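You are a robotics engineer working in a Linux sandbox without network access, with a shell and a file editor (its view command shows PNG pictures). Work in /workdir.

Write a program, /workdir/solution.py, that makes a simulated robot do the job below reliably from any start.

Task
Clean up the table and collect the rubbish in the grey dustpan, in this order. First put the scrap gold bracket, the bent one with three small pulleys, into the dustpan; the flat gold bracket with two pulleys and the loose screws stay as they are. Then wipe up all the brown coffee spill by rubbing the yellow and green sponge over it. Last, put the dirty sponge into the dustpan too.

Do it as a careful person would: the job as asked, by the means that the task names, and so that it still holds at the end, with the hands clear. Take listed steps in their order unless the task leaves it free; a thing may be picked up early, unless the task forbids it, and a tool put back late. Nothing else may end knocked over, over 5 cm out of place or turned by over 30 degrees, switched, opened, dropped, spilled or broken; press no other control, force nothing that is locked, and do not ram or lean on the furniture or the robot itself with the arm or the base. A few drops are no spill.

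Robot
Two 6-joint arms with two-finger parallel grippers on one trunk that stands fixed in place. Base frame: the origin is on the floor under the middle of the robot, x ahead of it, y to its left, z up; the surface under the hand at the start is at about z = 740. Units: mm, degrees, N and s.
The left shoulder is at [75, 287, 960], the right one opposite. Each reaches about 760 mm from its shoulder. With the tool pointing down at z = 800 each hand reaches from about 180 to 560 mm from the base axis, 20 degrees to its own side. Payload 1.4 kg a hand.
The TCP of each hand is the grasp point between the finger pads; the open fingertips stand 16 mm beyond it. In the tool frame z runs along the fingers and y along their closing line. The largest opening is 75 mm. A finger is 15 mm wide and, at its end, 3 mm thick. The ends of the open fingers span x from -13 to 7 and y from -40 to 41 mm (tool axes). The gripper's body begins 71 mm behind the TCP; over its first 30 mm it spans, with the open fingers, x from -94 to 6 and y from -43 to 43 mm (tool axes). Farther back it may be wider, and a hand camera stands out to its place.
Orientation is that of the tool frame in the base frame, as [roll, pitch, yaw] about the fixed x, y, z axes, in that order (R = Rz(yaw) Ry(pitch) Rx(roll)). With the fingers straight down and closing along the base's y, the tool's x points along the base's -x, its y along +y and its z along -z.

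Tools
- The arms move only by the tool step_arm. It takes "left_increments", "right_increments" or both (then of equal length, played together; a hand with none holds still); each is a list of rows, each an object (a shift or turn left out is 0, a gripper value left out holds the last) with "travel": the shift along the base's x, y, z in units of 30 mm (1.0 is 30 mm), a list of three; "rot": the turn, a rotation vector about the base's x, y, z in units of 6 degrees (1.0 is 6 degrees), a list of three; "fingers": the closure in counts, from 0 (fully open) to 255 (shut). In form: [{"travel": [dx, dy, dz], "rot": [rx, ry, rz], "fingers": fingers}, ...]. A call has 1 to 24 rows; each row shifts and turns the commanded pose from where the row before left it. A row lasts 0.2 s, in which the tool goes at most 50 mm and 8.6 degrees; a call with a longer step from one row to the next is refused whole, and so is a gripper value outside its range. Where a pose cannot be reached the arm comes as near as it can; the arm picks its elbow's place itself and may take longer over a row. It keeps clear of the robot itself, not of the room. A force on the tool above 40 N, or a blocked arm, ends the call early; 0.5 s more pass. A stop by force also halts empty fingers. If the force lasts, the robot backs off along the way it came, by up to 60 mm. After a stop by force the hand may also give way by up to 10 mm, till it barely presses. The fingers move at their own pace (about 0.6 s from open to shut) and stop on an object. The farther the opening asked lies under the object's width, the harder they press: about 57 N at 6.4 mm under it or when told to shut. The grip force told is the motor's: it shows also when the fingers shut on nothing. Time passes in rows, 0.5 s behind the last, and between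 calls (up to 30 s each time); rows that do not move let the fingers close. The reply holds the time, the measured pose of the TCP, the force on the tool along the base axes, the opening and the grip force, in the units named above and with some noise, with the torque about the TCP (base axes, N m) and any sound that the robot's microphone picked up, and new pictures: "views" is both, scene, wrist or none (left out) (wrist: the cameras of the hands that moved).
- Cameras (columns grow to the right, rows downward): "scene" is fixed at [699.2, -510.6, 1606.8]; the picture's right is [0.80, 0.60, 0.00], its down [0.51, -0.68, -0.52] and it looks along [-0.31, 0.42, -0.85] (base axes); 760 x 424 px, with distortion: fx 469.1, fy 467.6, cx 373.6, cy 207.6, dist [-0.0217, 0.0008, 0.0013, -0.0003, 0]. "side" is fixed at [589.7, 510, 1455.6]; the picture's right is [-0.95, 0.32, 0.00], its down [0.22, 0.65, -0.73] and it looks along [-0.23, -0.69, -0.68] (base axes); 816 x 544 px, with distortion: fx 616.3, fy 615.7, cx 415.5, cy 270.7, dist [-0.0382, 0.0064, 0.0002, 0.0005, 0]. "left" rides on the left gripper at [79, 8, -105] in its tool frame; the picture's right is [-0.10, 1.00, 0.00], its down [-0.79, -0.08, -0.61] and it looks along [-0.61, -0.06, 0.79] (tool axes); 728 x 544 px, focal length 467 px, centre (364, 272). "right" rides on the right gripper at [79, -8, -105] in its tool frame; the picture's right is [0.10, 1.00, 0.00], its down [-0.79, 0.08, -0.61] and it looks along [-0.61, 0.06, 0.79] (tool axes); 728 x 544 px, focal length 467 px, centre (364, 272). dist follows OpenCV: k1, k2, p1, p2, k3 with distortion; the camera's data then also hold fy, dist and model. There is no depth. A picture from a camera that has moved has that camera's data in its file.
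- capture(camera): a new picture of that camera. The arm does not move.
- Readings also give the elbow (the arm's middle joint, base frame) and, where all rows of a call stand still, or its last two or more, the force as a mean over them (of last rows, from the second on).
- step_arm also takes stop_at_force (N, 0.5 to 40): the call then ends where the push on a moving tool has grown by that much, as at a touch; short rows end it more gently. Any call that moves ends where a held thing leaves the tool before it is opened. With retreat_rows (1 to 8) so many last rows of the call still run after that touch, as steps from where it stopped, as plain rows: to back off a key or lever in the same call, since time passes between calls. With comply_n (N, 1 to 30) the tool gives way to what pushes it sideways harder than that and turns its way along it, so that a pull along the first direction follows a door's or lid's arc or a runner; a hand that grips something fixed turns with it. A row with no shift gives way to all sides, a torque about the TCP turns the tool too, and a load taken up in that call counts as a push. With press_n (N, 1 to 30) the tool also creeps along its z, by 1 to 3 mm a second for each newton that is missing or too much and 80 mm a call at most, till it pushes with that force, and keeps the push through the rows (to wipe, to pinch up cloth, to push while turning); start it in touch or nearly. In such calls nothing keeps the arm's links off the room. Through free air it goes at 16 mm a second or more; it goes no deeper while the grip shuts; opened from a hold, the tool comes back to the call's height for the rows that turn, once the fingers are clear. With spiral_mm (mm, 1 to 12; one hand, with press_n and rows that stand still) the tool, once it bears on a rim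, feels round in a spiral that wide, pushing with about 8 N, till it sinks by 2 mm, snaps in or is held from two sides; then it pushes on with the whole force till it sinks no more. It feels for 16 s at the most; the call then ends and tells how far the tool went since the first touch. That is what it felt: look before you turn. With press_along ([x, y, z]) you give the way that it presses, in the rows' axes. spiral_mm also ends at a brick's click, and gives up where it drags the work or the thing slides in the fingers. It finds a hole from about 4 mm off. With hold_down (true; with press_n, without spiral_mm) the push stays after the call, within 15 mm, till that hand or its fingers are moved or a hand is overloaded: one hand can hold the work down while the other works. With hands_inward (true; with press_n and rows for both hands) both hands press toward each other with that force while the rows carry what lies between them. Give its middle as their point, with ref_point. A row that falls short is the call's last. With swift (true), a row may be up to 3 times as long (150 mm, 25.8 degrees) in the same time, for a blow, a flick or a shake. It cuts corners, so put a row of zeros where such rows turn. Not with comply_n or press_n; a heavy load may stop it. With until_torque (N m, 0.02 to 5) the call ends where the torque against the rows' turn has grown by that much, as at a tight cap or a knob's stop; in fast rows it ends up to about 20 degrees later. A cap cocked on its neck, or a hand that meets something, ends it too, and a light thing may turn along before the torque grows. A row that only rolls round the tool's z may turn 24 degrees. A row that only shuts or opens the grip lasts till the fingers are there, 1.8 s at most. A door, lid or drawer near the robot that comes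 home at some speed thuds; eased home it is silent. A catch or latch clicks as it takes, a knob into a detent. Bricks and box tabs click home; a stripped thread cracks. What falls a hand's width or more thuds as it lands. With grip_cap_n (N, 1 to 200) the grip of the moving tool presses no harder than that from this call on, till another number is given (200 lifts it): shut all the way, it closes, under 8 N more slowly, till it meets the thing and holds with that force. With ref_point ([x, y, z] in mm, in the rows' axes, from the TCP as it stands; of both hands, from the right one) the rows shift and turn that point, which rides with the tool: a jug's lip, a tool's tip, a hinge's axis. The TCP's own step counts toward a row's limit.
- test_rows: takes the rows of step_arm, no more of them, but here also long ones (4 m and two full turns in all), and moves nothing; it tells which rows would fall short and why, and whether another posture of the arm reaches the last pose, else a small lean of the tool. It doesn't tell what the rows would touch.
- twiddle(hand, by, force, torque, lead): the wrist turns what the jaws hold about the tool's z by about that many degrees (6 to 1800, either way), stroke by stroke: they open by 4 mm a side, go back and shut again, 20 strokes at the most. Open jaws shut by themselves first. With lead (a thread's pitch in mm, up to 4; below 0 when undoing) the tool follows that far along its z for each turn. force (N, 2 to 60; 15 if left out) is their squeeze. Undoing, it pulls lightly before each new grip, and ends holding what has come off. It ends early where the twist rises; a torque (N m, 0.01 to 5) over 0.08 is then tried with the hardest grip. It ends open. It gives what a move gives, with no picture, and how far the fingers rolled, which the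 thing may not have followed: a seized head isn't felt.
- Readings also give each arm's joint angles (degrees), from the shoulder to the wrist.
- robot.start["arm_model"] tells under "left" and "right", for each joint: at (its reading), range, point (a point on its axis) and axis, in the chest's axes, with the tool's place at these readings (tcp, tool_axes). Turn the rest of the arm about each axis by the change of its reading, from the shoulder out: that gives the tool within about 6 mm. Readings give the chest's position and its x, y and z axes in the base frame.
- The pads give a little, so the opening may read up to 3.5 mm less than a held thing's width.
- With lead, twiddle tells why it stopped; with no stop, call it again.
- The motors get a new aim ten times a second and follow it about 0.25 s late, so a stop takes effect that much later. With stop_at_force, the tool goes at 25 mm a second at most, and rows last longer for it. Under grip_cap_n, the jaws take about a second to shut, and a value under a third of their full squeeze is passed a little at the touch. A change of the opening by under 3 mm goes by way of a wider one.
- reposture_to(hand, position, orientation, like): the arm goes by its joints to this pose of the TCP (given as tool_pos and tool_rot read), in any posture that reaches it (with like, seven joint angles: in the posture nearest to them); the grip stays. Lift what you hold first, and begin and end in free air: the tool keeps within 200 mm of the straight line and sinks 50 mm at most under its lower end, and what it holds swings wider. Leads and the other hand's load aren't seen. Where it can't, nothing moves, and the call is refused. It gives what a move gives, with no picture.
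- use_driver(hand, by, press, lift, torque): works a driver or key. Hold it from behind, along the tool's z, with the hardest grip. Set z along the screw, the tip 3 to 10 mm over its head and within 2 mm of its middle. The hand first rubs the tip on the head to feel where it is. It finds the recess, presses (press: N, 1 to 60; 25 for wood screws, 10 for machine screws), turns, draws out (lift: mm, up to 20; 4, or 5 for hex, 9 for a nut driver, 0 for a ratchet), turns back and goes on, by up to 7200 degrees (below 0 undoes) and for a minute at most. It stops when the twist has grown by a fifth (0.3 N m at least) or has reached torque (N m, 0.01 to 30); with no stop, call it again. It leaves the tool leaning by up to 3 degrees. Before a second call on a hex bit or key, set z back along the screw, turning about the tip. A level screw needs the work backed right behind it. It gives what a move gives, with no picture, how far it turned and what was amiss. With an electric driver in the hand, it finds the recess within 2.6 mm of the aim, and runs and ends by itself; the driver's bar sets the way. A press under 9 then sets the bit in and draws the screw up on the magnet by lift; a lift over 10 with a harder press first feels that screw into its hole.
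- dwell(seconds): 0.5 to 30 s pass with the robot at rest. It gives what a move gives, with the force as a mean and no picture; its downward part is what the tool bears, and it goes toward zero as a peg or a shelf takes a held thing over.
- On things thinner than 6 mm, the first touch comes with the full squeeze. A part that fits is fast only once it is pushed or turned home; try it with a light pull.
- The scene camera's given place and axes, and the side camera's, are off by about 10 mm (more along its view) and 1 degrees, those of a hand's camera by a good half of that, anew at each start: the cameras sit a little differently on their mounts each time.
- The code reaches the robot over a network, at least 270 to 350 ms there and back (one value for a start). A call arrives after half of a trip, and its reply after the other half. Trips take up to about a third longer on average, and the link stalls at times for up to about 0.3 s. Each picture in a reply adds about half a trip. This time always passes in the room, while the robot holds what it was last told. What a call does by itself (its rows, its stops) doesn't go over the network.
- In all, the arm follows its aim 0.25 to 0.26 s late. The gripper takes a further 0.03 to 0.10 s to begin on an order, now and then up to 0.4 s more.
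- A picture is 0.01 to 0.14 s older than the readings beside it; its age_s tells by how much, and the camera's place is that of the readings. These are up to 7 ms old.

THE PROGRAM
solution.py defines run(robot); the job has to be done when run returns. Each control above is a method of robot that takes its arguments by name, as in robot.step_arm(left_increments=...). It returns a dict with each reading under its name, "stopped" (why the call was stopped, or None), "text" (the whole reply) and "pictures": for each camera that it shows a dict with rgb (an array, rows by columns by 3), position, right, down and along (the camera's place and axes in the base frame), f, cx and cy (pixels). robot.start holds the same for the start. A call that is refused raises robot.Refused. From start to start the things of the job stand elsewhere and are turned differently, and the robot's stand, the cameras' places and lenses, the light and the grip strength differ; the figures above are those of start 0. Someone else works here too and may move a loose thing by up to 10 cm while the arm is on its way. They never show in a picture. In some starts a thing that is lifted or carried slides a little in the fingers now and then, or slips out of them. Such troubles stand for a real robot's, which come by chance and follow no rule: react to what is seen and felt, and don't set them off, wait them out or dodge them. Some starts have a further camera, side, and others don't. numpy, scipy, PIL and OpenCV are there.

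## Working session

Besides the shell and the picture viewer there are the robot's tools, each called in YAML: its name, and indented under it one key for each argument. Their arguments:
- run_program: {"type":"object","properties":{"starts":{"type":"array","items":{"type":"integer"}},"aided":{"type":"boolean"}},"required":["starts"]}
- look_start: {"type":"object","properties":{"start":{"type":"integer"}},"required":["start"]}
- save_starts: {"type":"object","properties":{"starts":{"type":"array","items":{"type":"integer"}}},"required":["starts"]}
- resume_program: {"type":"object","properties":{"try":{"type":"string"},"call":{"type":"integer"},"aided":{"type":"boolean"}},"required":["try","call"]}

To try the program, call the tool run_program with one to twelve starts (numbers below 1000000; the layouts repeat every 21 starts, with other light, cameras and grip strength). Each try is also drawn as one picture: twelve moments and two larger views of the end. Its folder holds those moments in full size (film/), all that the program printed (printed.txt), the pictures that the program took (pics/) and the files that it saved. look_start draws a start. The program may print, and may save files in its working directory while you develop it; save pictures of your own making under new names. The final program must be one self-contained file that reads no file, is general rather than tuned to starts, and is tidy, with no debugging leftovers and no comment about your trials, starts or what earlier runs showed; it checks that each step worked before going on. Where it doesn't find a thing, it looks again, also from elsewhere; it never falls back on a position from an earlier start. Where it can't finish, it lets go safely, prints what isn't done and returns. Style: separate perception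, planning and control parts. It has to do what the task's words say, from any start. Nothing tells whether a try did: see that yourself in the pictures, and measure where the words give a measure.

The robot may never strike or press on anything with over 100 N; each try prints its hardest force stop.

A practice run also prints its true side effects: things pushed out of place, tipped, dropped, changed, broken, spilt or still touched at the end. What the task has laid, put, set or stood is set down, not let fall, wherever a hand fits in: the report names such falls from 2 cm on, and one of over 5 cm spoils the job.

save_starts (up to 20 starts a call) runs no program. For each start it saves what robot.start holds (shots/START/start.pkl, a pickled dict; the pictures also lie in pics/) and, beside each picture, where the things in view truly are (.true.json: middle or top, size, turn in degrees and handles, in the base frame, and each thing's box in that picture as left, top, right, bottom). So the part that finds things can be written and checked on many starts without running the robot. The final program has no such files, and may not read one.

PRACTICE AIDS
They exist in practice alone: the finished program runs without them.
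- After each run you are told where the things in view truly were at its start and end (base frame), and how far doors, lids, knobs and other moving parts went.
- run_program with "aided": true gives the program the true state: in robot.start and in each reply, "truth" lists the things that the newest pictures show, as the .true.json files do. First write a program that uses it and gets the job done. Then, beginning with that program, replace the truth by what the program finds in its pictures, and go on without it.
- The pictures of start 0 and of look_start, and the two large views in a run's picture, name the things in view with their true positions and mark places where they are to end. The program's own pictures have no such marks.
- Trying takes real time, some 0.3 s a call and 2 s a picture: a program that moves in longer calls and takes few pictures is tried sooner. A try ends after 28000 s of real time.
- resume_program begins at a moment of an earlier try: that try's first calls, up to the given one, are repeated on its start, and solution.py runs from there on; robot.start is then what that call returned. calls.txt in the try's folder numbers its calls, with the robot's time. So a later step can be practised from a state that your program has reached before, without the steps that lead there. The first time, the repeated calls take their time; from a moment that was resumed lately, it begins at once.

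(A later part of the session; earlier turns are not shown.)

```bash
cd /workdir/dev; wc -l p0.py p1.py p2.py p3.py; cat p0.py
```

```text
  326 p0.py
  486 p1.py
  367 p2.py
  657 p3.py
 1836 total
"""Cleans up a workbench with a two-armed robot.

The bent three-pulley bracket goes into the dustpan, the coffee is rubbed up with the sponge, and
the sponge follows the bracket. Units are mm, degrees and N, in the robot's base frame.
"""
from contextlib import suppress
from dataclasses import dataclass, replace
from typing import Callable

import cv2
import numpy as np
from scipy.ndimage import maximum_filter1d
from scipy.optimize import least_squares, minimize
from scipy.spatial.transform import Rotation

TABLE_Z = 740.0
WORK_LOW, WORK_HIGH = np.array([220.0, -640.0]), np.array([790.0, 520.0])
UP = np.array([0.0, 0.0, 1.0])
LEVEL = np.array([1.0, 1.0, 0.0])

# The arm's links, and places on the hand in tool axes.
SHOULDER_OFFSET, UPPER_ARM, FOREARM, WRIST_LINK = 20.0, 264.0, 252.3, 74.0
FINGERS_DOWN = np.diag([-1.0, 1.0, -1.0])
WRIST = np.array([-44.3, 0.0, -166.0])
WRIST_MOTORS = np.array([[0.0, 0.0, -WRIST_LINK], [0.0, 0.0, 0.0], [-70.0, 0.0, 0.0]])
CAMERA = np.array([79.0, 0.0, -105.0])
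PAD_MIDDLE = np.array([-4.0, 0.0, 4.0])
# The edges of a finger's pad: outward normal and distance from the TCP.
PAD_EDGES = np.array([[1, 0, 0, 7.5], [0, 0, 1, 16], [-0.81, 0, 0.585, 19.1]])
OPEN_FINGERTIPS = np.array([[8.0, -40.0, 16.0], [8.0, 40.0, 16.0]])
FULL_OPENING = 75.0
# Cuts through a finger: z, least x, greatest x, thickness.
FINGER_CUTS = np.array([[-64, -92, 9, 28], [-46, -92, 9, 26], [-20, -38, 8, 15], [16, -12, 7, 3]])

SPONGE_SIZE = (94.0, 64.0, 32.0)
SPONGE_CORNER = 7.5
BRACKET_SIZE = (56.0, 28.0, 27.0)
# The bent bracket's outline is wider than this, the flat one's slimmer.
BENT_WIDTH = 21.0
# Its sheet metal as ranges of x, y and z: first the square tube at one end, then that tube's lug.
BRACKET_BOXES = (((0, 25), (3, 11.5), (0, 13.5)), ((24, 27), (4, 11), (13, 20)),
                 ((-11, -3), (3, 4), (0, 21)), ((-11, -3), (3, 11), (21, 22)),
                 ((-27, 0), (3, 4), (7, 14)), ((-26, -16), (-8, 3), (7, 8)),
                 ((-3, 8), (-13, 3), (12, 13)), ((-12, 0), (-2, 3), (1, 13)))
BRACKET_PULLEYS = ((-1, -9, 16), (-21, -5, 4))
PULLEY_RADIUS, TUBE_WIDTH = 7.2, 8.5
# The tilts and rolls in which it can come to rest.
BRACKET_RESTS = ((0, 0), (0, -90), (8, 167), (10, 54))
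CLUTTER_HEIGHT, CORD_HEIGHT = 22.0, 15.0

# The dustpan in its own axes: x runs from the handle to the lip, z up from the table.
PAN_FRONT, PAN_LIP, PAN_SLOPE, PAN_BACK, PAN_HANDLE = 171.0, 129.0, 8.0, -43.0, -171.0
PAN_HALF_WIDTH, PAN_HANDLE_HALF_WIDTH = 121.0, 12.0
PAN_FLOOR, PAN_WALL, PAN_HANDLE_BOTTOM, PAN_HANDLE_TOP = 3.0, 55.0, 41.0, 64.0

# Leaning fingers skid outward on the bench; going this last stretch straight down makes up for it.
PLUMB_STRETCH = 10.0
PINCH_STEP = 5.0
RANGE_DOUBT = 3.0
PULLEY_CLEARANCE = 4.0
SNAG_GAP = 22.0
HOVER_CLEARANCE = 20.0
TRAVEL_CLEARANCE = 25.0
HAND_SPACING = 240.0
LIFT_HEIGHT = 72.0
WIPE_OVERLAP = 16.0
# The gap left to the dustpan's handle; it narrows with each pass that leaves coffee under it.
HANDLE_GAPS = (18.0, -2.0, -15.0, -20.0)
# How far under the table's surface the soft arm is aimed while it rubs.
WIPE_DEPTH = 12.0
# A place in the dustpan that costs more is cramped or barely within reach.
CRAMPED_COST = 20.0
PINCH_FORCE, GRIP_FORCE = 6.0, 25.0
ROWS_PER_CALL = 24
ATTEMPTS = 8


# --------------------------------------------------------------------------------------------------
# Geometry
# --------------------------------------------------------------------------------------------------

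def turn(axes, angles):
    """Rotation matrices for angles about moving axes, such as "ZXY"."""
    return Rotation.from_euler(axes, angles, degrees=True).as_matrix()


def turn_by(vector):
    return Rotation.from_rotvec(vector, degrees=True).as_matrix()


def heading(yaw):
    return np.array([np.cos(np.radians(yaw)), np.sin(np.radians(yaw)), 0.0])


def bearing(offset):
    return np.degrees(np.arctan2(offset[..., 1], offset[..., 0]))


def apart(a, b):
    """The distance between places as seen from above."""
    return np.linalg.norm(np.asarray(a)[..., :2] - np.asarray(b)[..., :2], axis=-1)


def nearest(things, place):
    return min(things, key=lambda thing: apart(thing.centre, place), default=None)


def skew(a, b):
    """The signed angle between two lines, given by their directions."""
    return (a - b + 90) % 180 - 90


def at_height(point, z):
    return np.array([point[0], point[1], z], float)


def combinations(*values):
    return np.stack(np.meshgrid(*values, indexing="ij"), -1).reshape(-1, len(values)).astype(float)


def in_work_area(point):
    return bool(np.all(point[:2] > WORK_LOW) and np.all(point[:2] < WORK_HIGH))


def flat_area(points):
    return cv2.contourArea(np.float32(points[:, :2]))


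def flat_hull(points):
    return points[cv2.convexHull(np.float32(points[:, :2]), returnPoints=False)[:, 0]]


def widened(corners, margin):
    """The corners of a convex part that has grown sideways by a margin."""
    rim = np.array([margin * heading(yaw) for yaw in range(0, 360, 45)])
    return np.vstack(corners + rim[:, None]) if margin else corners


class Grid:
    """A top-down raster of a part of the table: rows run along x, columns along y."""

    def __init__(self, low, high, cell):
        self.low, self.cell = np.asarray(low, float), cell
        self.shape = tuple(np.ceil((high - self.low) / cell).astype(int))
        self.xy = self.low + cell * np.moveaxis(np.indices(self.shape), 0, -1)

    def points(self, z=TABLE_Z):
        return np.dstack([self.xy, np.full(self.shape, z)])

    def filled(self, outline):
        corners = np.rint((outline[:, :2] - self.low) / self.cell)[:, ::-1].astype(np.int32, "C")
        return cv2.fillConvexPoly(np.zeros(self.shape, np.uint8), corners, 1) > 0

    def sample(self, layer, points):
        index = np.rint((points[..., :2] - self.low) / self.cell).astype(int)
        index = np.clip(index, 0, np.array(self.shape) - 1)
        return layer[index[..., 0], index[..., 1]]


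BENCH = Grid(WORK_LOW, WORK_HIGH, 2.5)


@dataclass
class Pose:
    """A pose of the tool, or a stack of them."""

    position: np.ndarray
    rotation: np.ndarray

    def __getitem__(self, index):
        return Pose(self.position[index], self.rotation[index])

    def shifted(self, shift):
        return Pose(self.position + shift, self.rotation)

    def turned(self, rotation, about):
        return Pose(about + rotation @ (self.position - about), rotation @ self.rotation)

    def drawn_back(self, height):
        """Moved back along the fingers until it stands that much higher."""
        return self.shifted(self.rotation[..., 2] * height / self.rotation[..., 2:, 2])

    def to_base(self, points):
        return self.position[..., None, :] + points @ np.swapaxes(self.rotation, -1, -2)

    def to_tool(self, points):
        return (points - self.position) @ self.rotation

    def pad_depth(self, points):
        """How far points lie within the outline of the finger pads; negative outside."""
        local = (points - self.position[..., None, :]) @ self.rotation
        return np.min(PAD_EDGES[:, 3] - local @ PAD_EDGES[:, :3].T, axis=-1)

    def tip_rise(self, travel):
        """How far the lower fingertip rises while slanted fingers close by that much."""
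        return np.abs(self.rotation[..., 2:, 1]) * travel / 2 * UP

    def centring_shift(self, point):
        """The level shift that brings a point midway between the fingers."""
        closing = self.rotation[..., 1]
        beside = np.sum(closing * (point - self.position), axis=-1, keepdims=True)
        return closing * LEVEL * beside / (1 - closing[..., 2:] ** 2)

    def way_to(self, other):
        """The shift and the rotation vector that lead to another pose."""
        rotation = Rotation.from_matrix(other.rotation @ self.rotation.T)
        return other.position - self.position, rotation.as_rotvec(degrees=True)


@dataclass
class Thing:
    """An upright box round something seen; yaw is the direction of its length.

    Where more is known of it, shape holds its convex parts in the box's axes.
    """

    centre: np.ndarray
    yaw: float
    size: tuple
    whole: bool = True
    shape: tuple = ()

    def parts(self):
        axes = turn("Z", self.yaw)
        return [self.centre + part @ axes.T for part in self.shape]

    def points(self, count=2):
        unit = combinations(*[np.linspace(-0.5, 0.5, count)] * 2, [-0.5, 0.5])
        return self.centre + (unit * self.size) @ turn("Z", self.yaw).T

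    def inside(self, points):
        """How far places lie within its outline; negative outside."""
        local = (points - self.centre) @ turn("Z", self.yaw)
        return np.min(np.array(self.size[:2]) / 2 - np.abs(local[..., :2]), axis=-1)


@dataclass
class Spill:
    centre: np.ndarray
    outline: np.ndarray
    dirt: np.ndarray  # places that are still to be wiped

    @classmethod
    def around(cls, points):
        outline = flat_hull(points)
        moments = cv2.moments(np.float32(outline[:, :2]))
        middle = np.array([moments["m10"], moments["m01"]]) / moments["m00"]
        return cls(at_height(middle, TABLE_Z), outline, BENCH.points()[BENCH.filled(outline)])

    def surroundings(self, radius):
        return Grid(self.centre[:2] - radius, self.centre[:2] + radius + 0.5, 1.0)


@dataclass
class Dustpan:
    origin: np.ndarray
    yaw: float

    @classmethod
    def at(cls, x, y, yaw):
        return cls(np.array([x, y, TABLE_Z]), yaw)

    def to_base(self, points):
        return self.origin + np.asarray(points, float) @ turn("Z", self.yaw).T

    def to_own(self, points):
        return (points - self.origin) @ turn("Z", self.yaw)

    def holds(self, point):
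        x, y, _ = self.to_own(point)
        return PAN_BACK < x < PAN_LIP and abs(y) < PAN_HALF_WIDTH

    def stands_like(self, other):
        return apart(self.parts()[0], other.parts()[0]).mean() < 20

    def parts(self, margin=0.0):
        """The corners of its body, its handle and its lip, widened by a margin."""
        sides = (-PAN_HALF_WIDTH, PAN_HALF_WIDTH)
        profile = ((PAN_FRONT, 0), (PAN_SLOPE, PAN_WALL), (PAN_BACK, PAN_WALL), (PAN_BACK, 0))
        body = [(x, y, z) for x, z in profile for y in sides]
        ends = ((PAN_BACK, PAN_HANDLE_BOTTOM + 7), (PAN_HANDLE, PAN_HANDLE_TOP - 7))
        handle = [(x, y * PAN_HANDLE_HALF_WIDTH, z + rise)
                  for x, z in ends for y, rise in ((-1, 0), (1, 0), (0, -7), (0, 7))]
        lip = [(x, y, 1) for x in (PAN_LIP, PAN_FRONT) for y in sides]
        return [widened(self.to_base(part), margin) for part in (body, handle, lip)]

    def parts_before(self, place, eye):
        """Those of its parts that stand near the line of sight to a place."""
        line = np.linspace(place, eye, 12)[3:, :2]
        return [part for part in self.parts(margin=5)
                if max(cv2.pointPolygonTest(np.float32(flat_hull(part)[:, :2]), tuple(point), True)
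                       for point in line) > -15]

    def heights(self, points, with_handle=True):
        """How far its walls and its handle rise over the table at these places."""
        own = self.to_own(points)
        x, y = own[..., 0], np.abs(own[..., 1])
        body = (x > PAN_BACK) & (x < PAN_FRONT) & (y < PAN_HALF_WIDTH)
        side = np.interp(x, [PAN_SLOPE, PAN_FRONT], [PAN_WALL, PAN_FLOOR])
        handle = (x > PAN_HANDLE) & (x <= PAN_BACK) & (y < PAN_HANDLE_HALF_WIDTH) & with_handle
        parts = [handle, body & (x < PAN_BACK + 12), body & (y > PAN_HALF_WIDTH - 5), body]
        return np.select(parts, [PAN_HANDLE_TOP, PAN_WALL, side, PAN_FLOOR])


def finger_points(opening, side):
    """Points on the faces of one finger, in tool axes."""
    points = []
    for z in (16, 8, 0, -10, -20, -33, -46, -64):
        least, most, thickness = (np.interp(z, FINGER_CUTS[:, 0], cut) for cut in FINGER_CUTS.T[1:])
        across = np.linspace(least, most, 2 + int((most - least) / 14))
        points.append(combinations(across, side * (opening / 2 + np.array([0, thickness])), [z]))
    return np.vstack(points)


def hand_parts(opening):
    """Points on the two fingers, the gripper's body, the wrist and the camera, in tool axes."""
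    body = combinations(np.linspace(-94, 8, 4), np.linspace(-66, 66, 5), [-62, -85])
    wrist = combinations([-85, -10], [-40, 40], [-85, -240])
    camera = np.vstack([combinations([72, 100], [-22, 0, 22], [-100, -128]), [[20, 0, -130]]])
    return [finger_points(opening, -1), finger_points(opening, 1), body, wrist, camera]


def hand_points(opening):
    return np.vstack(hand_parts(opening))
```

```bash
cd /workdir/dev; sed -n 1,480p p3.py
```

```text
# --------------------------------------------------------------------------------------------------
# Control
# --------------------------------------------------------------------------------------------------

class Trouble(Exception):
    """A step went wrong in a way that another attempt may mend."""


# A fit that breaks down on a poor picture is a setback like any other.
SETBACKS = (Trouble, ArithmeticError, ValueError, cv2.error)


class Arm:
    """One arm's readings, the pose that it was last told, and its simple moves."""

    def __init__(self, robot, side):
        self.robot, self.side, self.reply = robot, side, robot.start
        joints = robot.start["arm_model"][side]["point"]
        self.shoulder = at_height(joints[0], joints[1][2]) + robot.start["chest position"]
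        self.command = self.reading
        self.eye = HandEye(self._shot(), self.shoulder)
        self.grasp = None
        self.setbacks_with_grasp = 0

    def read(self, name):
        return np.asarray(self.reply[f"{self.side}_{name}"], float)

    @property
    def reach(self):
        return Reach(self.shoulder + self.eye.shift)

    @property
    def reading(self):
        return Pose(self.read("tool_pos"), turn("xyz", self.read("tool_rot")))

    @property
    def pose(self):
        return self.eye.corrected(self.reading)

    @property
    def aim(self):
        return self.eye.corrected(self.command)

    @property
    def opening(self):
        return float(self.read("width"))

    def feels_load(self):
        return self.opening > 3 and self.read("grip_force") > 2.5

    def sees_load(self):
        view = self.look()
        between = self.pose.to_base(combinations([-25, 35], [-15, 15], [0, 25]))
        share = np.mean((view.gold() | view.green())[view.silhouette(between) > 0])
        check(self.grasp.kind.name, None, f"held {share:.2f} w {self.opening}", view, self)  #D
        return share > 0.05 and self.read("grip_force") > 2.5

    def parts(self):
        """Convex parts that enclose the arm and its hand."""
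        frame = self.reach.rotation(*self.reach.posture(self.pose)[:2])
        wrist = self.pose.to_base(WRIST) + WRIST_MOTORS @ frame.T
        links = ([self.reach.base, self.read("elbow")], [self.read("elbow"), wrist[0]], wrist)
        cube = combinations(*[[-45, 45]] * 3) @ frame.T
        return ([self.pose.to_base(part) for part in hand_parts(self.opening)]
                + [np.vstack([joint + cube for joint in link]) for link in links])

    def _shot(self):
        pictures = self.reply.get("pictures") or {}
        if self.side not in pictures:
            pictures = self.robot.capture(camera=self.side)["pictures"]
        return Shot(pictures[self.side], self.reading, self.opening)

    def _settle(self):
        """Makes the pose that is read the commanded one, after a call that fell short."""
        self.command = self.reading
        with suppress(self.robot.Refused):
            self.reply = self.robot.reposture_to(
                hand=self.side, position=self.read("tool_pos").tolist(),
                orientation=self.read("tool_rot").tolist(), like=self.read("joint angles").tolist())

    def _send(self, rows, **options):
        """Plays rows and tells whether all of them were carried out."""
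        try:
            self.reply = self.robot.step_arm(**{f"{self.side}_increments": rows}, **options)
            stopped = self.reply["stopped"]
        except self.robot.Refused as refusal:
            stopped = str(refusal)
        trace(self, rows, options)  #D
        if not stopped and "out of reach" not in self.reply["text"]:
            return True
        self._settle()
        # The robot reports a loss also when a thing merely settles between the fingers.
        if stopped and ("left the tool" not in stopped or self.grasp and not self.feels_load()):
            raise Trouble(f"the {self.side} arm was stopped: {stopped}")
        return False

    def follow(self, poses, stride=35.0, opening=None):
        """Goes through the poses and tells whether it got to the last."""
        fingers = {} if opening is None else {"fingers": closure(opening)}
        steps = plan_rows(self.command, [self.eye.as_read(pose) for pose in poses], stride)
        for first in range(0, len(steps), ROWS_PER_CALL):
            rows = []
            for step in steps[first:first + ROWS_PER_CALL]:
                shift, rotation = self.command.way_to(step)
                rows.append({"travel": (shift / 30).tolist(), "rot": (rotation / 6).tolist(),
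                             **fingers})
                self.command = step
            if not self._send(rows):
                return False
        return True

    def nudge(self, shift, stride=12.0):
        return self.follow([self.aim.shifted(shift)], stride)

    def set_fingers(self, opening):
        for _ in range(3):
            if self._send([{"fingers": closure(opening)}, {}, {}, {}], grip_cap_n=GRIP_FORCE):
                break

    def pinch(self, opening):
        """Closes the fingers gently from that opening, with their lower tip on the bench."""
        sink = -self.pose.tip_rise(PINCH_STEP)
        rows = [{"travel": (sink / 30).tolist(), "fingers": closure(width)}
                for width in np.arange(opening, 0, -PINCH_STEP)]
        self.command = self.command.shifted(len(rows) * sink)
        self._send(rows, grip_cap_n=PINCH_FORCE)

    def shoot(self):
        self._send([{}], views="wrist")
        return self._shot()

    def look(self):
        return self.eye.view(self.shoot())

    def travel(self, goal, terrain, opening=FULL_OPENING):
        """Goes to a pose, or to as near over it as is safe, and arrives there from above."""
        if self.grasp:
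            body, opening = np.vstack([hand_points(self.opening), self.grasp.load()]), None
        else:
            body = hand_points(max(self.opening, opening))
        for _ in range(3):
            if self.follow(plan_travel(self.reach, self.aim, goal, body, terrain), opening=opening):
                break
        if apart(self.pose.position, goal.position) > 30:
            raise Trouble(f"the {self.side} arm did not get where it was sent")

    def lower(self, goal, direction):
        """Feels down a line through the goal till the hand rests; gives its height over it."""
        slope, lost = direction / -direction[2], 0.0
        height = self.pose.position[2] - goal.position[2]
        for _ in range(30):
            step = np.clip(height / 5, 6, 15)
            astray = goal.position - height * slope - self.pose.position
            slanting = np.clip(height - PLUMB_STRETCH, 0, step)
            onward = (slanting * slope + 0.7 * astray * (slanting > 0)) * LEVEL
            if not self.nudge(onward - step * UP, stride=8.0) and not self.grasp:
                raise Trouble(f"the {self.side} arm is at the end of its reach")
            before, height = height, self.pose.position[2] - goal.position[2]
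            lost = lost + step - (before - height) if before - height < step / 2 else 0.0
            lag = self.pose.position[2] - self.aim.position[2]
            if lost > 7 and lag > np.interp(height, [8, 20], [11, 26]):
                self.nudge((lost - 3) * UP)
                return height
            if height < -25:
                break
        raise Trouble(f"the {self.side} hand did not meet the bench")

    def rise(self, height):
        """Lifts the hand by a little, however much the joints stick."""
        z = self.pose.position[2] + height
        self.nudge((z - self.aim.position[2]) * UP)
        for _ in range(6):
            missing = z - self.pose.position[2]
            if missing < 1.5:
                break
            self.nudge(max(missing, 4.0) * UP)

    def withdraw(self):
        """Backs the open hand out along its fingers, or lifts what it holds straight up."""
        for _ in range(3):
            missing = TABLE_Z + LIFT_HEIGHT - self.pose.position[2]
            if missing < 5:
                break
            lag = max(self.pose.position[2] - self.aim.position[2], 0)
            freed = self.aim.shifted((lag + 8) * UP)
            way = [freed.shifted(rise * UP) if self.grasp else freed.drawn_back(rise)
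                   for rise in np.linspace(0, missing, 4)]
            if self.follow([self.reach.drawn_in(pose) for pose in way], stride=14.0):
                break

    def shake_off(self):
        """Lifts the open hand a little, and shakes it for as long as a thing clings to a finger."""
        before, space = self.look(), self.pose.to_base(combinations([-40, 50], [-50, 50], [0, 35]))
        shaking_z = self.pose.position[2] + 4
        self.rise(10.0)
        axis = self.reading.rotation[:, 2]
        rows = [{"rot": (axis * angle / 6).tolist()} for angle in (12, *[-24, 24] * 9, -12, 0)]
        for _ in range(30):
            after = self.look()
            if not rides_along(before, after, space):
                return
            self.nudge((shaking_z - self.aim.position[2]) * UP)
            self._send(rows, swift=True)
            before = after

    def let_go(self):
        grasp, self.grasp, self.setbacks_with_grasp = self.grasp, None, 0
        self.set_fingers(grasp.grip.opening)
        if grasp.kind.may_cling:
            self.shake_off()
        self.withdraw()


def closure(opening):
    return int(round(255 * np.clip(1 - opening / FULL_OPENING, 0, 1)))


class Cleanup:
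    """The job, step by step, with what is known of the bench."""

    def __init__(self, robot):
        self.robot = robot
        self.arms = [Arm(robot, side) for side in ("left", "right")]
        self.camera_shifts = {name: np.zeros(3) for name in ("side", "scene")
                              if name in robot.start["pictures"]}
        self.clutter = np.zeros(BENCH.shape, bool)
        self.pan = None
        self.spill = None
        self.things = {}
        self.failed_grasps = []
        self.wiping_passes = 0

    # ---- Looking and getting about

    def other(self, arm):
        return self.arms[1 - self.arms.index(arm)]

    def arm_near(self, place):
        return min(self.arms, key=lambda arm: apart(arm.reach.base, place))

    def terrain(self, without=None, with_handle=True, avoided=False):
        things = [thing for kind, thing in self.things.items() if kind is not without]
        return Terrain(self.pan, self.clutter | avoided, things, with_handle)

    def rest(self, arm, *shunned):
        pose = plan_rest(arm.reach, [self.other(arm).pose.position, *shunned])
        if np.linalg.norm(arm.pose.position - pose.position) > 30:
            arm.travel(pose, self.terrain())

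    def send(self, arm, pose, opening=FULL_OPENING):
        if not self.other(arm).grasp:
            self.rest(self.other(arm), pose.position)
        arm.travel(pose, self.terrain(), opening)

    def shoot(self, arm, place, distance, aside=0.0, rolls=(0,)):
        self.send(arm, plan_look(arm.reach, arm.eye.mount, place, distance, aside, rolls))
        return arm.shoot()

    def look_at(self, arm, place, distance=250.0):
        return arm.eye.view(self.shoot(arm, place, distance, rolls=(0, -45, 45, -80, 80)))

    def fixed_view(self, name):
        picture = self.robot.capture(camera=name)["pictures"][name]
        view = View(picture, self.camera_shifts[name] + picture["position"], picture_axes(picture))
        view.hide([part for arm in self.arms for part in arm.parts()], 2)
        return view

    def fixed_views(self):
        return map(self.fixed_view, self.camera_shifts)

    def clear_views(self):
        """The fixed cameras' views with both arms out of the way."""
        for arm in self.arms:
            self.rest(arm)
        return list(self.fixed_views())

    def searching_views(self):
        """Ever more laborious looks: by the fixed cameras, then by the hands from many places."""
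        yield from self.fixed_views()
        yield from self.clear_views()
        for arm in self.arms[::-1]:
            for x, share in ((420, 0.1), (420, 1.0), (600, 1.2), (620, 0.3)):
                if not arm.grasp:
                    yield self.look_at(arm, np.array([x, share * arm.reach.base[1], TABLE_Z]), 420)

    def search(self, find):
        return (found for view in self.searching_views() for found in find(view))

    def recognise(self, kind, view, lenience=0.0):
        return [thing for thing in kind.find(view) if thing.size[1] > kind.least_width - lenience]

    def map_clutter(self, view, thing):
        parts = [*self.pan.parts(margin=15), widened(self.spill.outline, 20),
                 replace(thing, size=np.add(thing.size, [6, 4, 0])).points()]
        clutter, seen = find_clutter(view, parts)
        near = seen & (apart(BENCH.xy, view.origin) < 1.7 * (view.origin[2] - TABLE_Z))
        self.clutter[near] = clutter[near]

    def note_pan(self, views):
        """Takes the dustpan's place from these views; what lies in it goes along."""
        for pan in find_dustpans(*views):
            before, self.pan = self.pan, pan
            for thing in self.things.values():
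                if before.holds(thing.centre):
                    thing.centre = self.pan.to_base(before.to_own(thing.centre))
        check("pan", self.pan)  #D

    def pan_is_in_place(self):
        """Tells whether the dustpan is seen where it stood; if not, it is looked for anew."""
        if any(PanMatcher(view).confirms(self.pan) for view in self.fixed_views()):
            return True
        print("PAN DOUBT"); note("PAN DOUBT")  #D
        self.note_pan(self.clear_views())
        return False

    def align_fixed_cameras(self):
        """Makes them agree on the spill's place; one that does not see it is used no more."""
        centres = [follow_spill(view, self.spill) for view in self.clear_views()]
        shifts = {name: self.camera_shifts[name] + self.spill.centre - centre
                  for name, centre in zip(self.camera_shifts, centres) if centre is not None}
        self.camera_shifts = shifts or self.camera_shifts

    def survey(self):
        """Finds the dustpan and the spill, and makes all the cameras agree on the spill's place."""
        self.pan = next(self.search(find_dustpans), None)
        self.spill = self.spill or next(self.search(find_spills), None)
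        if self.pan is None or self.spill is None:
            raise Trouble(f"the {'dustpan' if self.spill else 'spill'} was not found")
        for arm in self.arms:
            looks = ((370, 0.3), (370, -0.3), (290, 0.0), (220, 0.0))
            shots = [self.shoot(arm, self.spill.centre, *look) for look in looks]
            arm.eye.seat_camera(shots)
            if not arm.eye.level(shots, self.spill):
                self.spill = None
                raise Trouble(f"the {arm.side} hand's camera did not see the spill")
            self.spill = complete_spill(arm.eye.view(shots[-1]), self.spill)
        self.align_fixed_cameras()
        self.note_pan(self.clear_views())

    # ---- Picking up and setting down

    def best_grasp(self, arm, kind, thing, plan_uses):
        grasps = plan_grasps(arm.reach, kind, thing, self.terrain(without=kind), self.failed_grasps)
        return choose_grasp(grasps, lambda grasp: plan_uses(arm, grasp))

    def examine(self, arm, kind, place, lenience=0.0):
        """Looks closely at a thing and at what lies round it."""
        for _ in range(3):
            view = self.look_at(arm, place)
            thing = nearest(self.recognise(kind, view, lenience), place)
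            if thing is None:
                return None
            if thing.whole and apart(thing.centre, place) < 45:
                break
            place = thing.centre
        self.map_clutter(view, thing)
        self.things[kind] = thing
        check(kind.name, thing, "examine", view)  #D
        return thing

    def locate(self, kind, arm=None):
        """Finds a thing and measures it with the given hand's camera, or with the nearer hand's."""
        for rough in self.search(lambda view: self.recognise(kind, view, lenience=3.0)):
            check(kind.name, rough, "rough")  #D
            looker = arm or self.arm_near(rough.centre)
            thing = self.examine(looker, kind, rough.centre)
            if thing:
                return looker, thing
        raise Trouble(f"the {kind.name} was not found")

    def resight(self, arm, grasp, doubt):
        """Moves a grasp to where its thing now appears, given the doubt in the hand's height."""
        view, last = arm.look(), grasp.thing
        if not self.pan.holds(last.centre):
            view.hide(self.pan.parts_before(last.centre, view.origin), 2)
            if view.share_in_sight(last) < 0.45:
                check(grasp.kind.name, last, "blind", view)  #D
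                return grasp
        seen = nearest(grasp.kind.find(view, last), last.centre)
        check(grasp.kind.name, seen, "servo", view)  #D
        offset = seen.centre - last.centre if seen else np.full(3, np.inf)
        twist = skew(seen.yaw, last.yaw) if seen else 0.0
        if np.linalg.norm(offset) > 30 or abs(offset[2]) > 6 * doubt or abs(twist) > 15:
            raise Trouble(f"the {grasp.kind.name} is no longer where it was seen")
        # Its apparent size tells its distance, which is weighed against the hand's height.
        ray = (seen.centre - view.origin) / np.linalg.norm(seen.centre - view.origin)
        offset -= ray * offset[2] * ray[2] / (ray[2] ** 2 + (doubt / RANGE_DOUBT) ** 2)
        arm.eye.sag += offset[2]
        note("offset", offset, twist)  #D
        return grasp.moved(last.centre + offset, last.yaw + twist)

    def straddle(self, arm, grasp):
        """Sets the open fingertips on the bench on both sides of a thing; gives the thing."""
        kind, hover = grasp.kind, grasp.thing.size[2] + HOVER_CLEARANCE
        self.send(arm, grasp.pose.drawn_back(hover + 22), grasp.grip.opening)
        lead, snag = np.zeros(3), kind.may_cling * self.terrain().snag(grasp.thing)
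        for attempt in range(4):
            arm.follow([grasp.pose.drawn_back(hover)], stride=12.0)
            grasp = self.resight(arm, grasp, doubt=7.0)
            touching = grasp.pose.drawn_back(-kind.tip_height).shifted(lead)
            height = arm.lower(touching, touching.rotation[:, 2])
            note("touch", height, arm.eye.sag)  #D
            if height + arm.eye.sag > 17:
                raise Trouble(f"the fingers met something on their way down to the {kind.name}")
            arm.eye.sag += height
            grasp = self.resight(arm, grasp, doubt=1.2)
            miss = (grasp.pose.position - arm.pose.position) * LEVEL
            note("miss", miss @ turn("Z", grasp.thing.yaw))  #D
            # Closing fingers centre the thing; they must not shove it onto what lies against it.
            shove = -arm.pose.centring_shift(arm.pose.position + miss)
            between_pads = np.linalg.norm(miss + shove) < grasp.grip.tolerance + attempt / 2
            note("shove", shove, snag, shove @ snag, between_pads)  #D
            if between_pads and shove @ snag < 1 + attempt ** 2 / 2:
                return grasp.thing
            lead = lead + miss / 2
            arm.withdraw()
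        raise Trouble(f"the fingers could not be set beside the {kind.name}")

    def pick_up(self, arm, grasp):
        show_grasp(self, arm, grasp)  #D
        kind, thing = grasp.kind, self.straddle(arm, grasp)
        if kind.tip_height:
            arm.rise(kind.tip_height)
        else:
            arm.pinch(grasp.grip.opening)
        arm.set_fingers(grasp.squeezed)
        centre = thing.centre - arm.pose.centring_shift(thing.centre)
        arm.grasp = replace(grasp, pose=arm.pose, thing=replace(thing, centre=centre))
        if not arm.feels_load():
            arm.let_go()
            raise Trouble(f"the fingers missed the {kind.name}")
        self.things.pop(kind, None)
        arm.withdraw()
        self.check_load(arm)

    def check_load(self, arm):
        if not arm.sees_load():
            name = arm.grasp.kind.name
            if arm.feels_load():
                self.put_back(arm)
            else:
                arm.let_go()
            raise Trouble(f"the {name} is not in the hand")

    def carry(self, arm, plan_uses):
        """Brings the held thing over the best place for it."""
        spots = plan_uses(arm, arm.grasp)
        if not spots:
            self.put_back(arm)
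            raise Trouble("no free place is within reach")
        show_grasp(self, arm, spots[0])  #D
        self.send(arm, spots[0].pose)
        self.check_load(arm)
        return spots[0]

    def set_down(self, arm, spot):
        height = arm.lower(spot.pose, -UP)
        note("set down", height)  #D
        if height > 25:
            raise Trouble(f"the {spot.kind.name} met something on its way down")
        self.things[spot.kind] = spot.thing
        arm.rise(3.0)
        arm.let_go()

    def put_back(self, arm):
        self.send(arm, arm.grasp.pose)
        self.set_down(arm, arm.grasp)

    # ---- What can be done with a grasp

    def spots_in_pan(self, arm, grasp):
        places = pan_places(self.pan, grasp.kind)
        return plan_set_downs(arm.reach, grasp, places, self.terrain(without=grasp.kind))

    def spots_to_pass_on(self, arm, grasp):
        """Free, dry places between the arms, where the other hand can take the thing."""
        terrain = self.terrain(without=grasp.kind)
        wet = BENCH.filled(self.spill.outline) & (len(self.spill.dirt) > 0)
        places = free_places(self.terrain(without=grasp.kind, avoided=wet), self.spill.centre)
        taker = self.other(arm)
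```

```bash
cd /workdir/dev; sed -n 480,660p p3.py
```

```text
        taker = self.other(arm)
        spots = [replace(spot, cost=spot.cost + taking.cost)
                 for spot in plan_set_downs(arm.reach, grasp, places, terrain)
                 for taking in plan_grasps(taker.reach, spot.kind, spot.thing, terrain)[:1]]
        return sorted(spots, key=lambda spot: spot.cost)

    def spots_aside(self, arm, grasp):
        """Places that leave the other hand room to look at the spill."""
        place = self.spill.centre + [0, np.copysign(240, arm.shoulder[1]), 0]
        return plan_set_downs(arm.reach, grasp, place[None], self.terrain())

    def wipes(self, arm, grasp):
        gap = HANDLE_GAPS[min(self.wiping_passes, len(HANDLE_GAPS) - 1)]
        ground = self.terrain(without=SPONGE, with_handle=False)
        return plan_wipes(arm.reach, grasp, self.spill, self.pan, gap, ground)

    def take(self, kind, plan_uses, cost_limit=np.inf):
        """Gets a thing into a hand that can make that use of it, passing it on if need be.

        A hand that holds it already keeps it only for a use that costs less than the limit.
        """
        holder = next((arm for arm in self.arms if arm.grasp), None)
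        for limit in (cost_limit, np.inf, np.inf):
            if holder:
                useful = any(use.cost < limit for use in plan_uses(holder, holder.grasp))
                if useful and holder.setbacks_with_grasp < 2:
                    return holder
                self.set_down(holder, self.carry(holder, self.spots_to_pass_on))
            looker, thing = self.locate(kind, holder and self.other(holder))
            self.pan_is_in_place()
            for uses in (plan_uses, self.spots_to_pass_on):
                options = [(arm, self.best_grasp(arm, kind, thing, uses)) for arm in self.arms]
                options = [(arm, grasp) for arm, grasp in options if grasp]
                if options:
                    break
            else:
                raise Trouble(f"the {kind.name} is out of reach")
            holder, grasp = min(options, key=lambda pair: pair[1].cost)
            if holder is not looker:
                thing = self.examine(holder, kind, thing.centre) or thing
                grasp = self.best_grasp(holder, kind, thing, uses) or grasp
            try:
                self.pick_up(holder, grasp)
            except Trouble:
                self.failed_grasps.append(grasp)
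                raise
        raise Trouble(f"no way was found to hold the {kind.name}")

    # ---- The steps of the job

    def lies_in_pan(self, kind):
        self.pan_is_in_place()
        place = self.things[kind].centre
        thing = self.examine(self.arm_near(place), kind, place, lenience=5.0)
        return thing is not None and self.pan.holds(thing.centre)

    def put_in_pan(self, kind):
        arm = self.take(kind, self.spots_in_pan, CRAMPED_COST)
        spot = self.carry(arm, self.spots_in_pan)
        if not self.pan_is_in_place():
            spot = self.carry(arm, self.spots_in_pan)
        self.set_down(arm, spot)
        if not self.lies_in_pan(kind):
            raise Trouble(f"the {kind.name} is not seen in the dustpan")

    def rub(self, arm, wipe, rounds=3):
        """Rubs through the stroke ends, aiming beyond each by what the hand fell short of it."""
        self.send(arm, wipe.entry)
        self.check_load(arm)
        height = arm.lower(wipe.entry, -UP)
        note("rub touch", height)  #D
        if abs(height) > 14:
            self.put_back(arm)
            raise Trouble("the sponge has shifted in the fingers")
        ends, press = wipe.stroke_ends, (height - WIPE_DEPTH) * UP
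        leads = np.tile(press, (len(ends.position), 1))
        try:
            for index in list(range(len(leads))) * rounds:
                arm.follow([ends[index].shifted(leads[index])], stride=20.0)
                leads[index] += 0.9 * (ends[index].position - arm.pose.position) * LEVEL
                leads[index, :2] = leads[index, :2].clip(-28, 28)
                note("stroke", index, arm.pose.position - ends[index].position)  #D
        finally:
            arm.follow([wipe.entry.shifted(height * UP)], stride=20.0)
        arm.withdraw()

    def spill_views(self, arm):
        for aside in (0.0, 0.35, -0.35):
            view = arm.eye.view(self.shoot(arm, self.spill.centre, 260, aside))
            view.hide(self.other(arm).parts(), 2)
            yield view
        yield from self.clear_views()

    def stains(self, arm):
        """What a hand's camera still finds of the spill, and further views if some is hidden."""
        found = []
        for view in self.spill_views(arm):
            view.hide(self.pan.parts(margin=4), 2)
            stains, in_sight = find_stains(view, self.spill)
            show_stains(view, self.spill, stains, in_sight)  #D
            found.append(stains[::1 + len(stains) // 300])
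            if in_sight > 0.97:
                break
        return np.vstack(found)

    def wipe(self):
        arm = self.take(SPONGE, self.wipes)
        if not self.pan_is_in_place():
            arm = self.take(SPONGE, self.wipes)
        wipe = self.wipes(arm, arm.grasp)[0]
        note("wipe", wipe.cost, "entry", wipe.entry.position, wipe.stroke_ends.position[:, :2].ravel(), arm.reach.posture(wipe.entry))  #D
        self.rub(arm, wipe)
        self.wiping_passes += 1
        self.carry(arm, self.spots_aside)
        self.pan_is_in_place()
        self.spill.dirt = self.stains(self.other(arm))
        if len(self.spill.dirt):
            stained = BENCH.filled(flat_hull(self.spill.dirt))
            self.clutter &= ~grown(stained, 6 * self.wiping_passes)
            self.note_pan(self.clear_views())
            # The next pass may need another grip, or the other hand.
            self.set_down(arm, self.carry(arm, self.spots_to_pass_on))
            raise Trouble("some coffee is left on the table")

    def recover(self):
        """Frees the hands after trouble; what is still held stays held."""
        for arm in self.arms:
            if arm.grasp and not arm.feels_load():
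                lifted = arm.pose.position[2] > arm.grasp.pose.position[2] + 15
                if not (lifted and arm.sees_load()):
                    arm.let_go()
            arm.withdraw()
            if arm.grasp:
                arm.setbacks_with_grasp += 1
            else:
                arm.eye.sag = 0.0

    def persist(self, step):
        """Tries a step until it works; gives the last trouble if it never does."""
        trouble = None
        for _ in range(ATTEMPTS):
            try:
                if trouble:
                    self.recover()
                step()
                return None
            except SETBACKS as setback:
                trouble = setback
                if not isinstance(setback, Trouble): traceback.print_exc()  #D
                print("TROUBLE", trouble); note("TROUBLE", trouble)  #D
        return trouble

    def clear_hands(self):
        for arm in self.arms:
            if arm.grasp:
                self.put_back(arm)
            self.rest(arm)

    def run(self):
        steps = [("survey the bench", self.survey),
                 ("put the bent bracket into the dustpan", lambda: self.put_in_pan(BRACKET)),
                 ("wipe up the coffee", self.wipe),
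                 ("put the sponge into the dustpan", lambda: self.put_in_pan(SPONGE))]
        for index, (_, step) in enumerate(steps):
            trouble = self.persist(step)
            if trouble:
                print(f"Not done: {'; '.join(name for name, _ in steps[index:])} ({trouble}).")
                break
        else:
            print("Done: the bracket and the sponge lie in the dustpan and the coffee is wiped up.")
        final_look(self)  #D
        trouble = self.persist(self.clear_hands)
        if trouble:
            print(f"Not done: clear the hands ({trouble}).")


def run(robot):
    Cleanup(robot).run()
```

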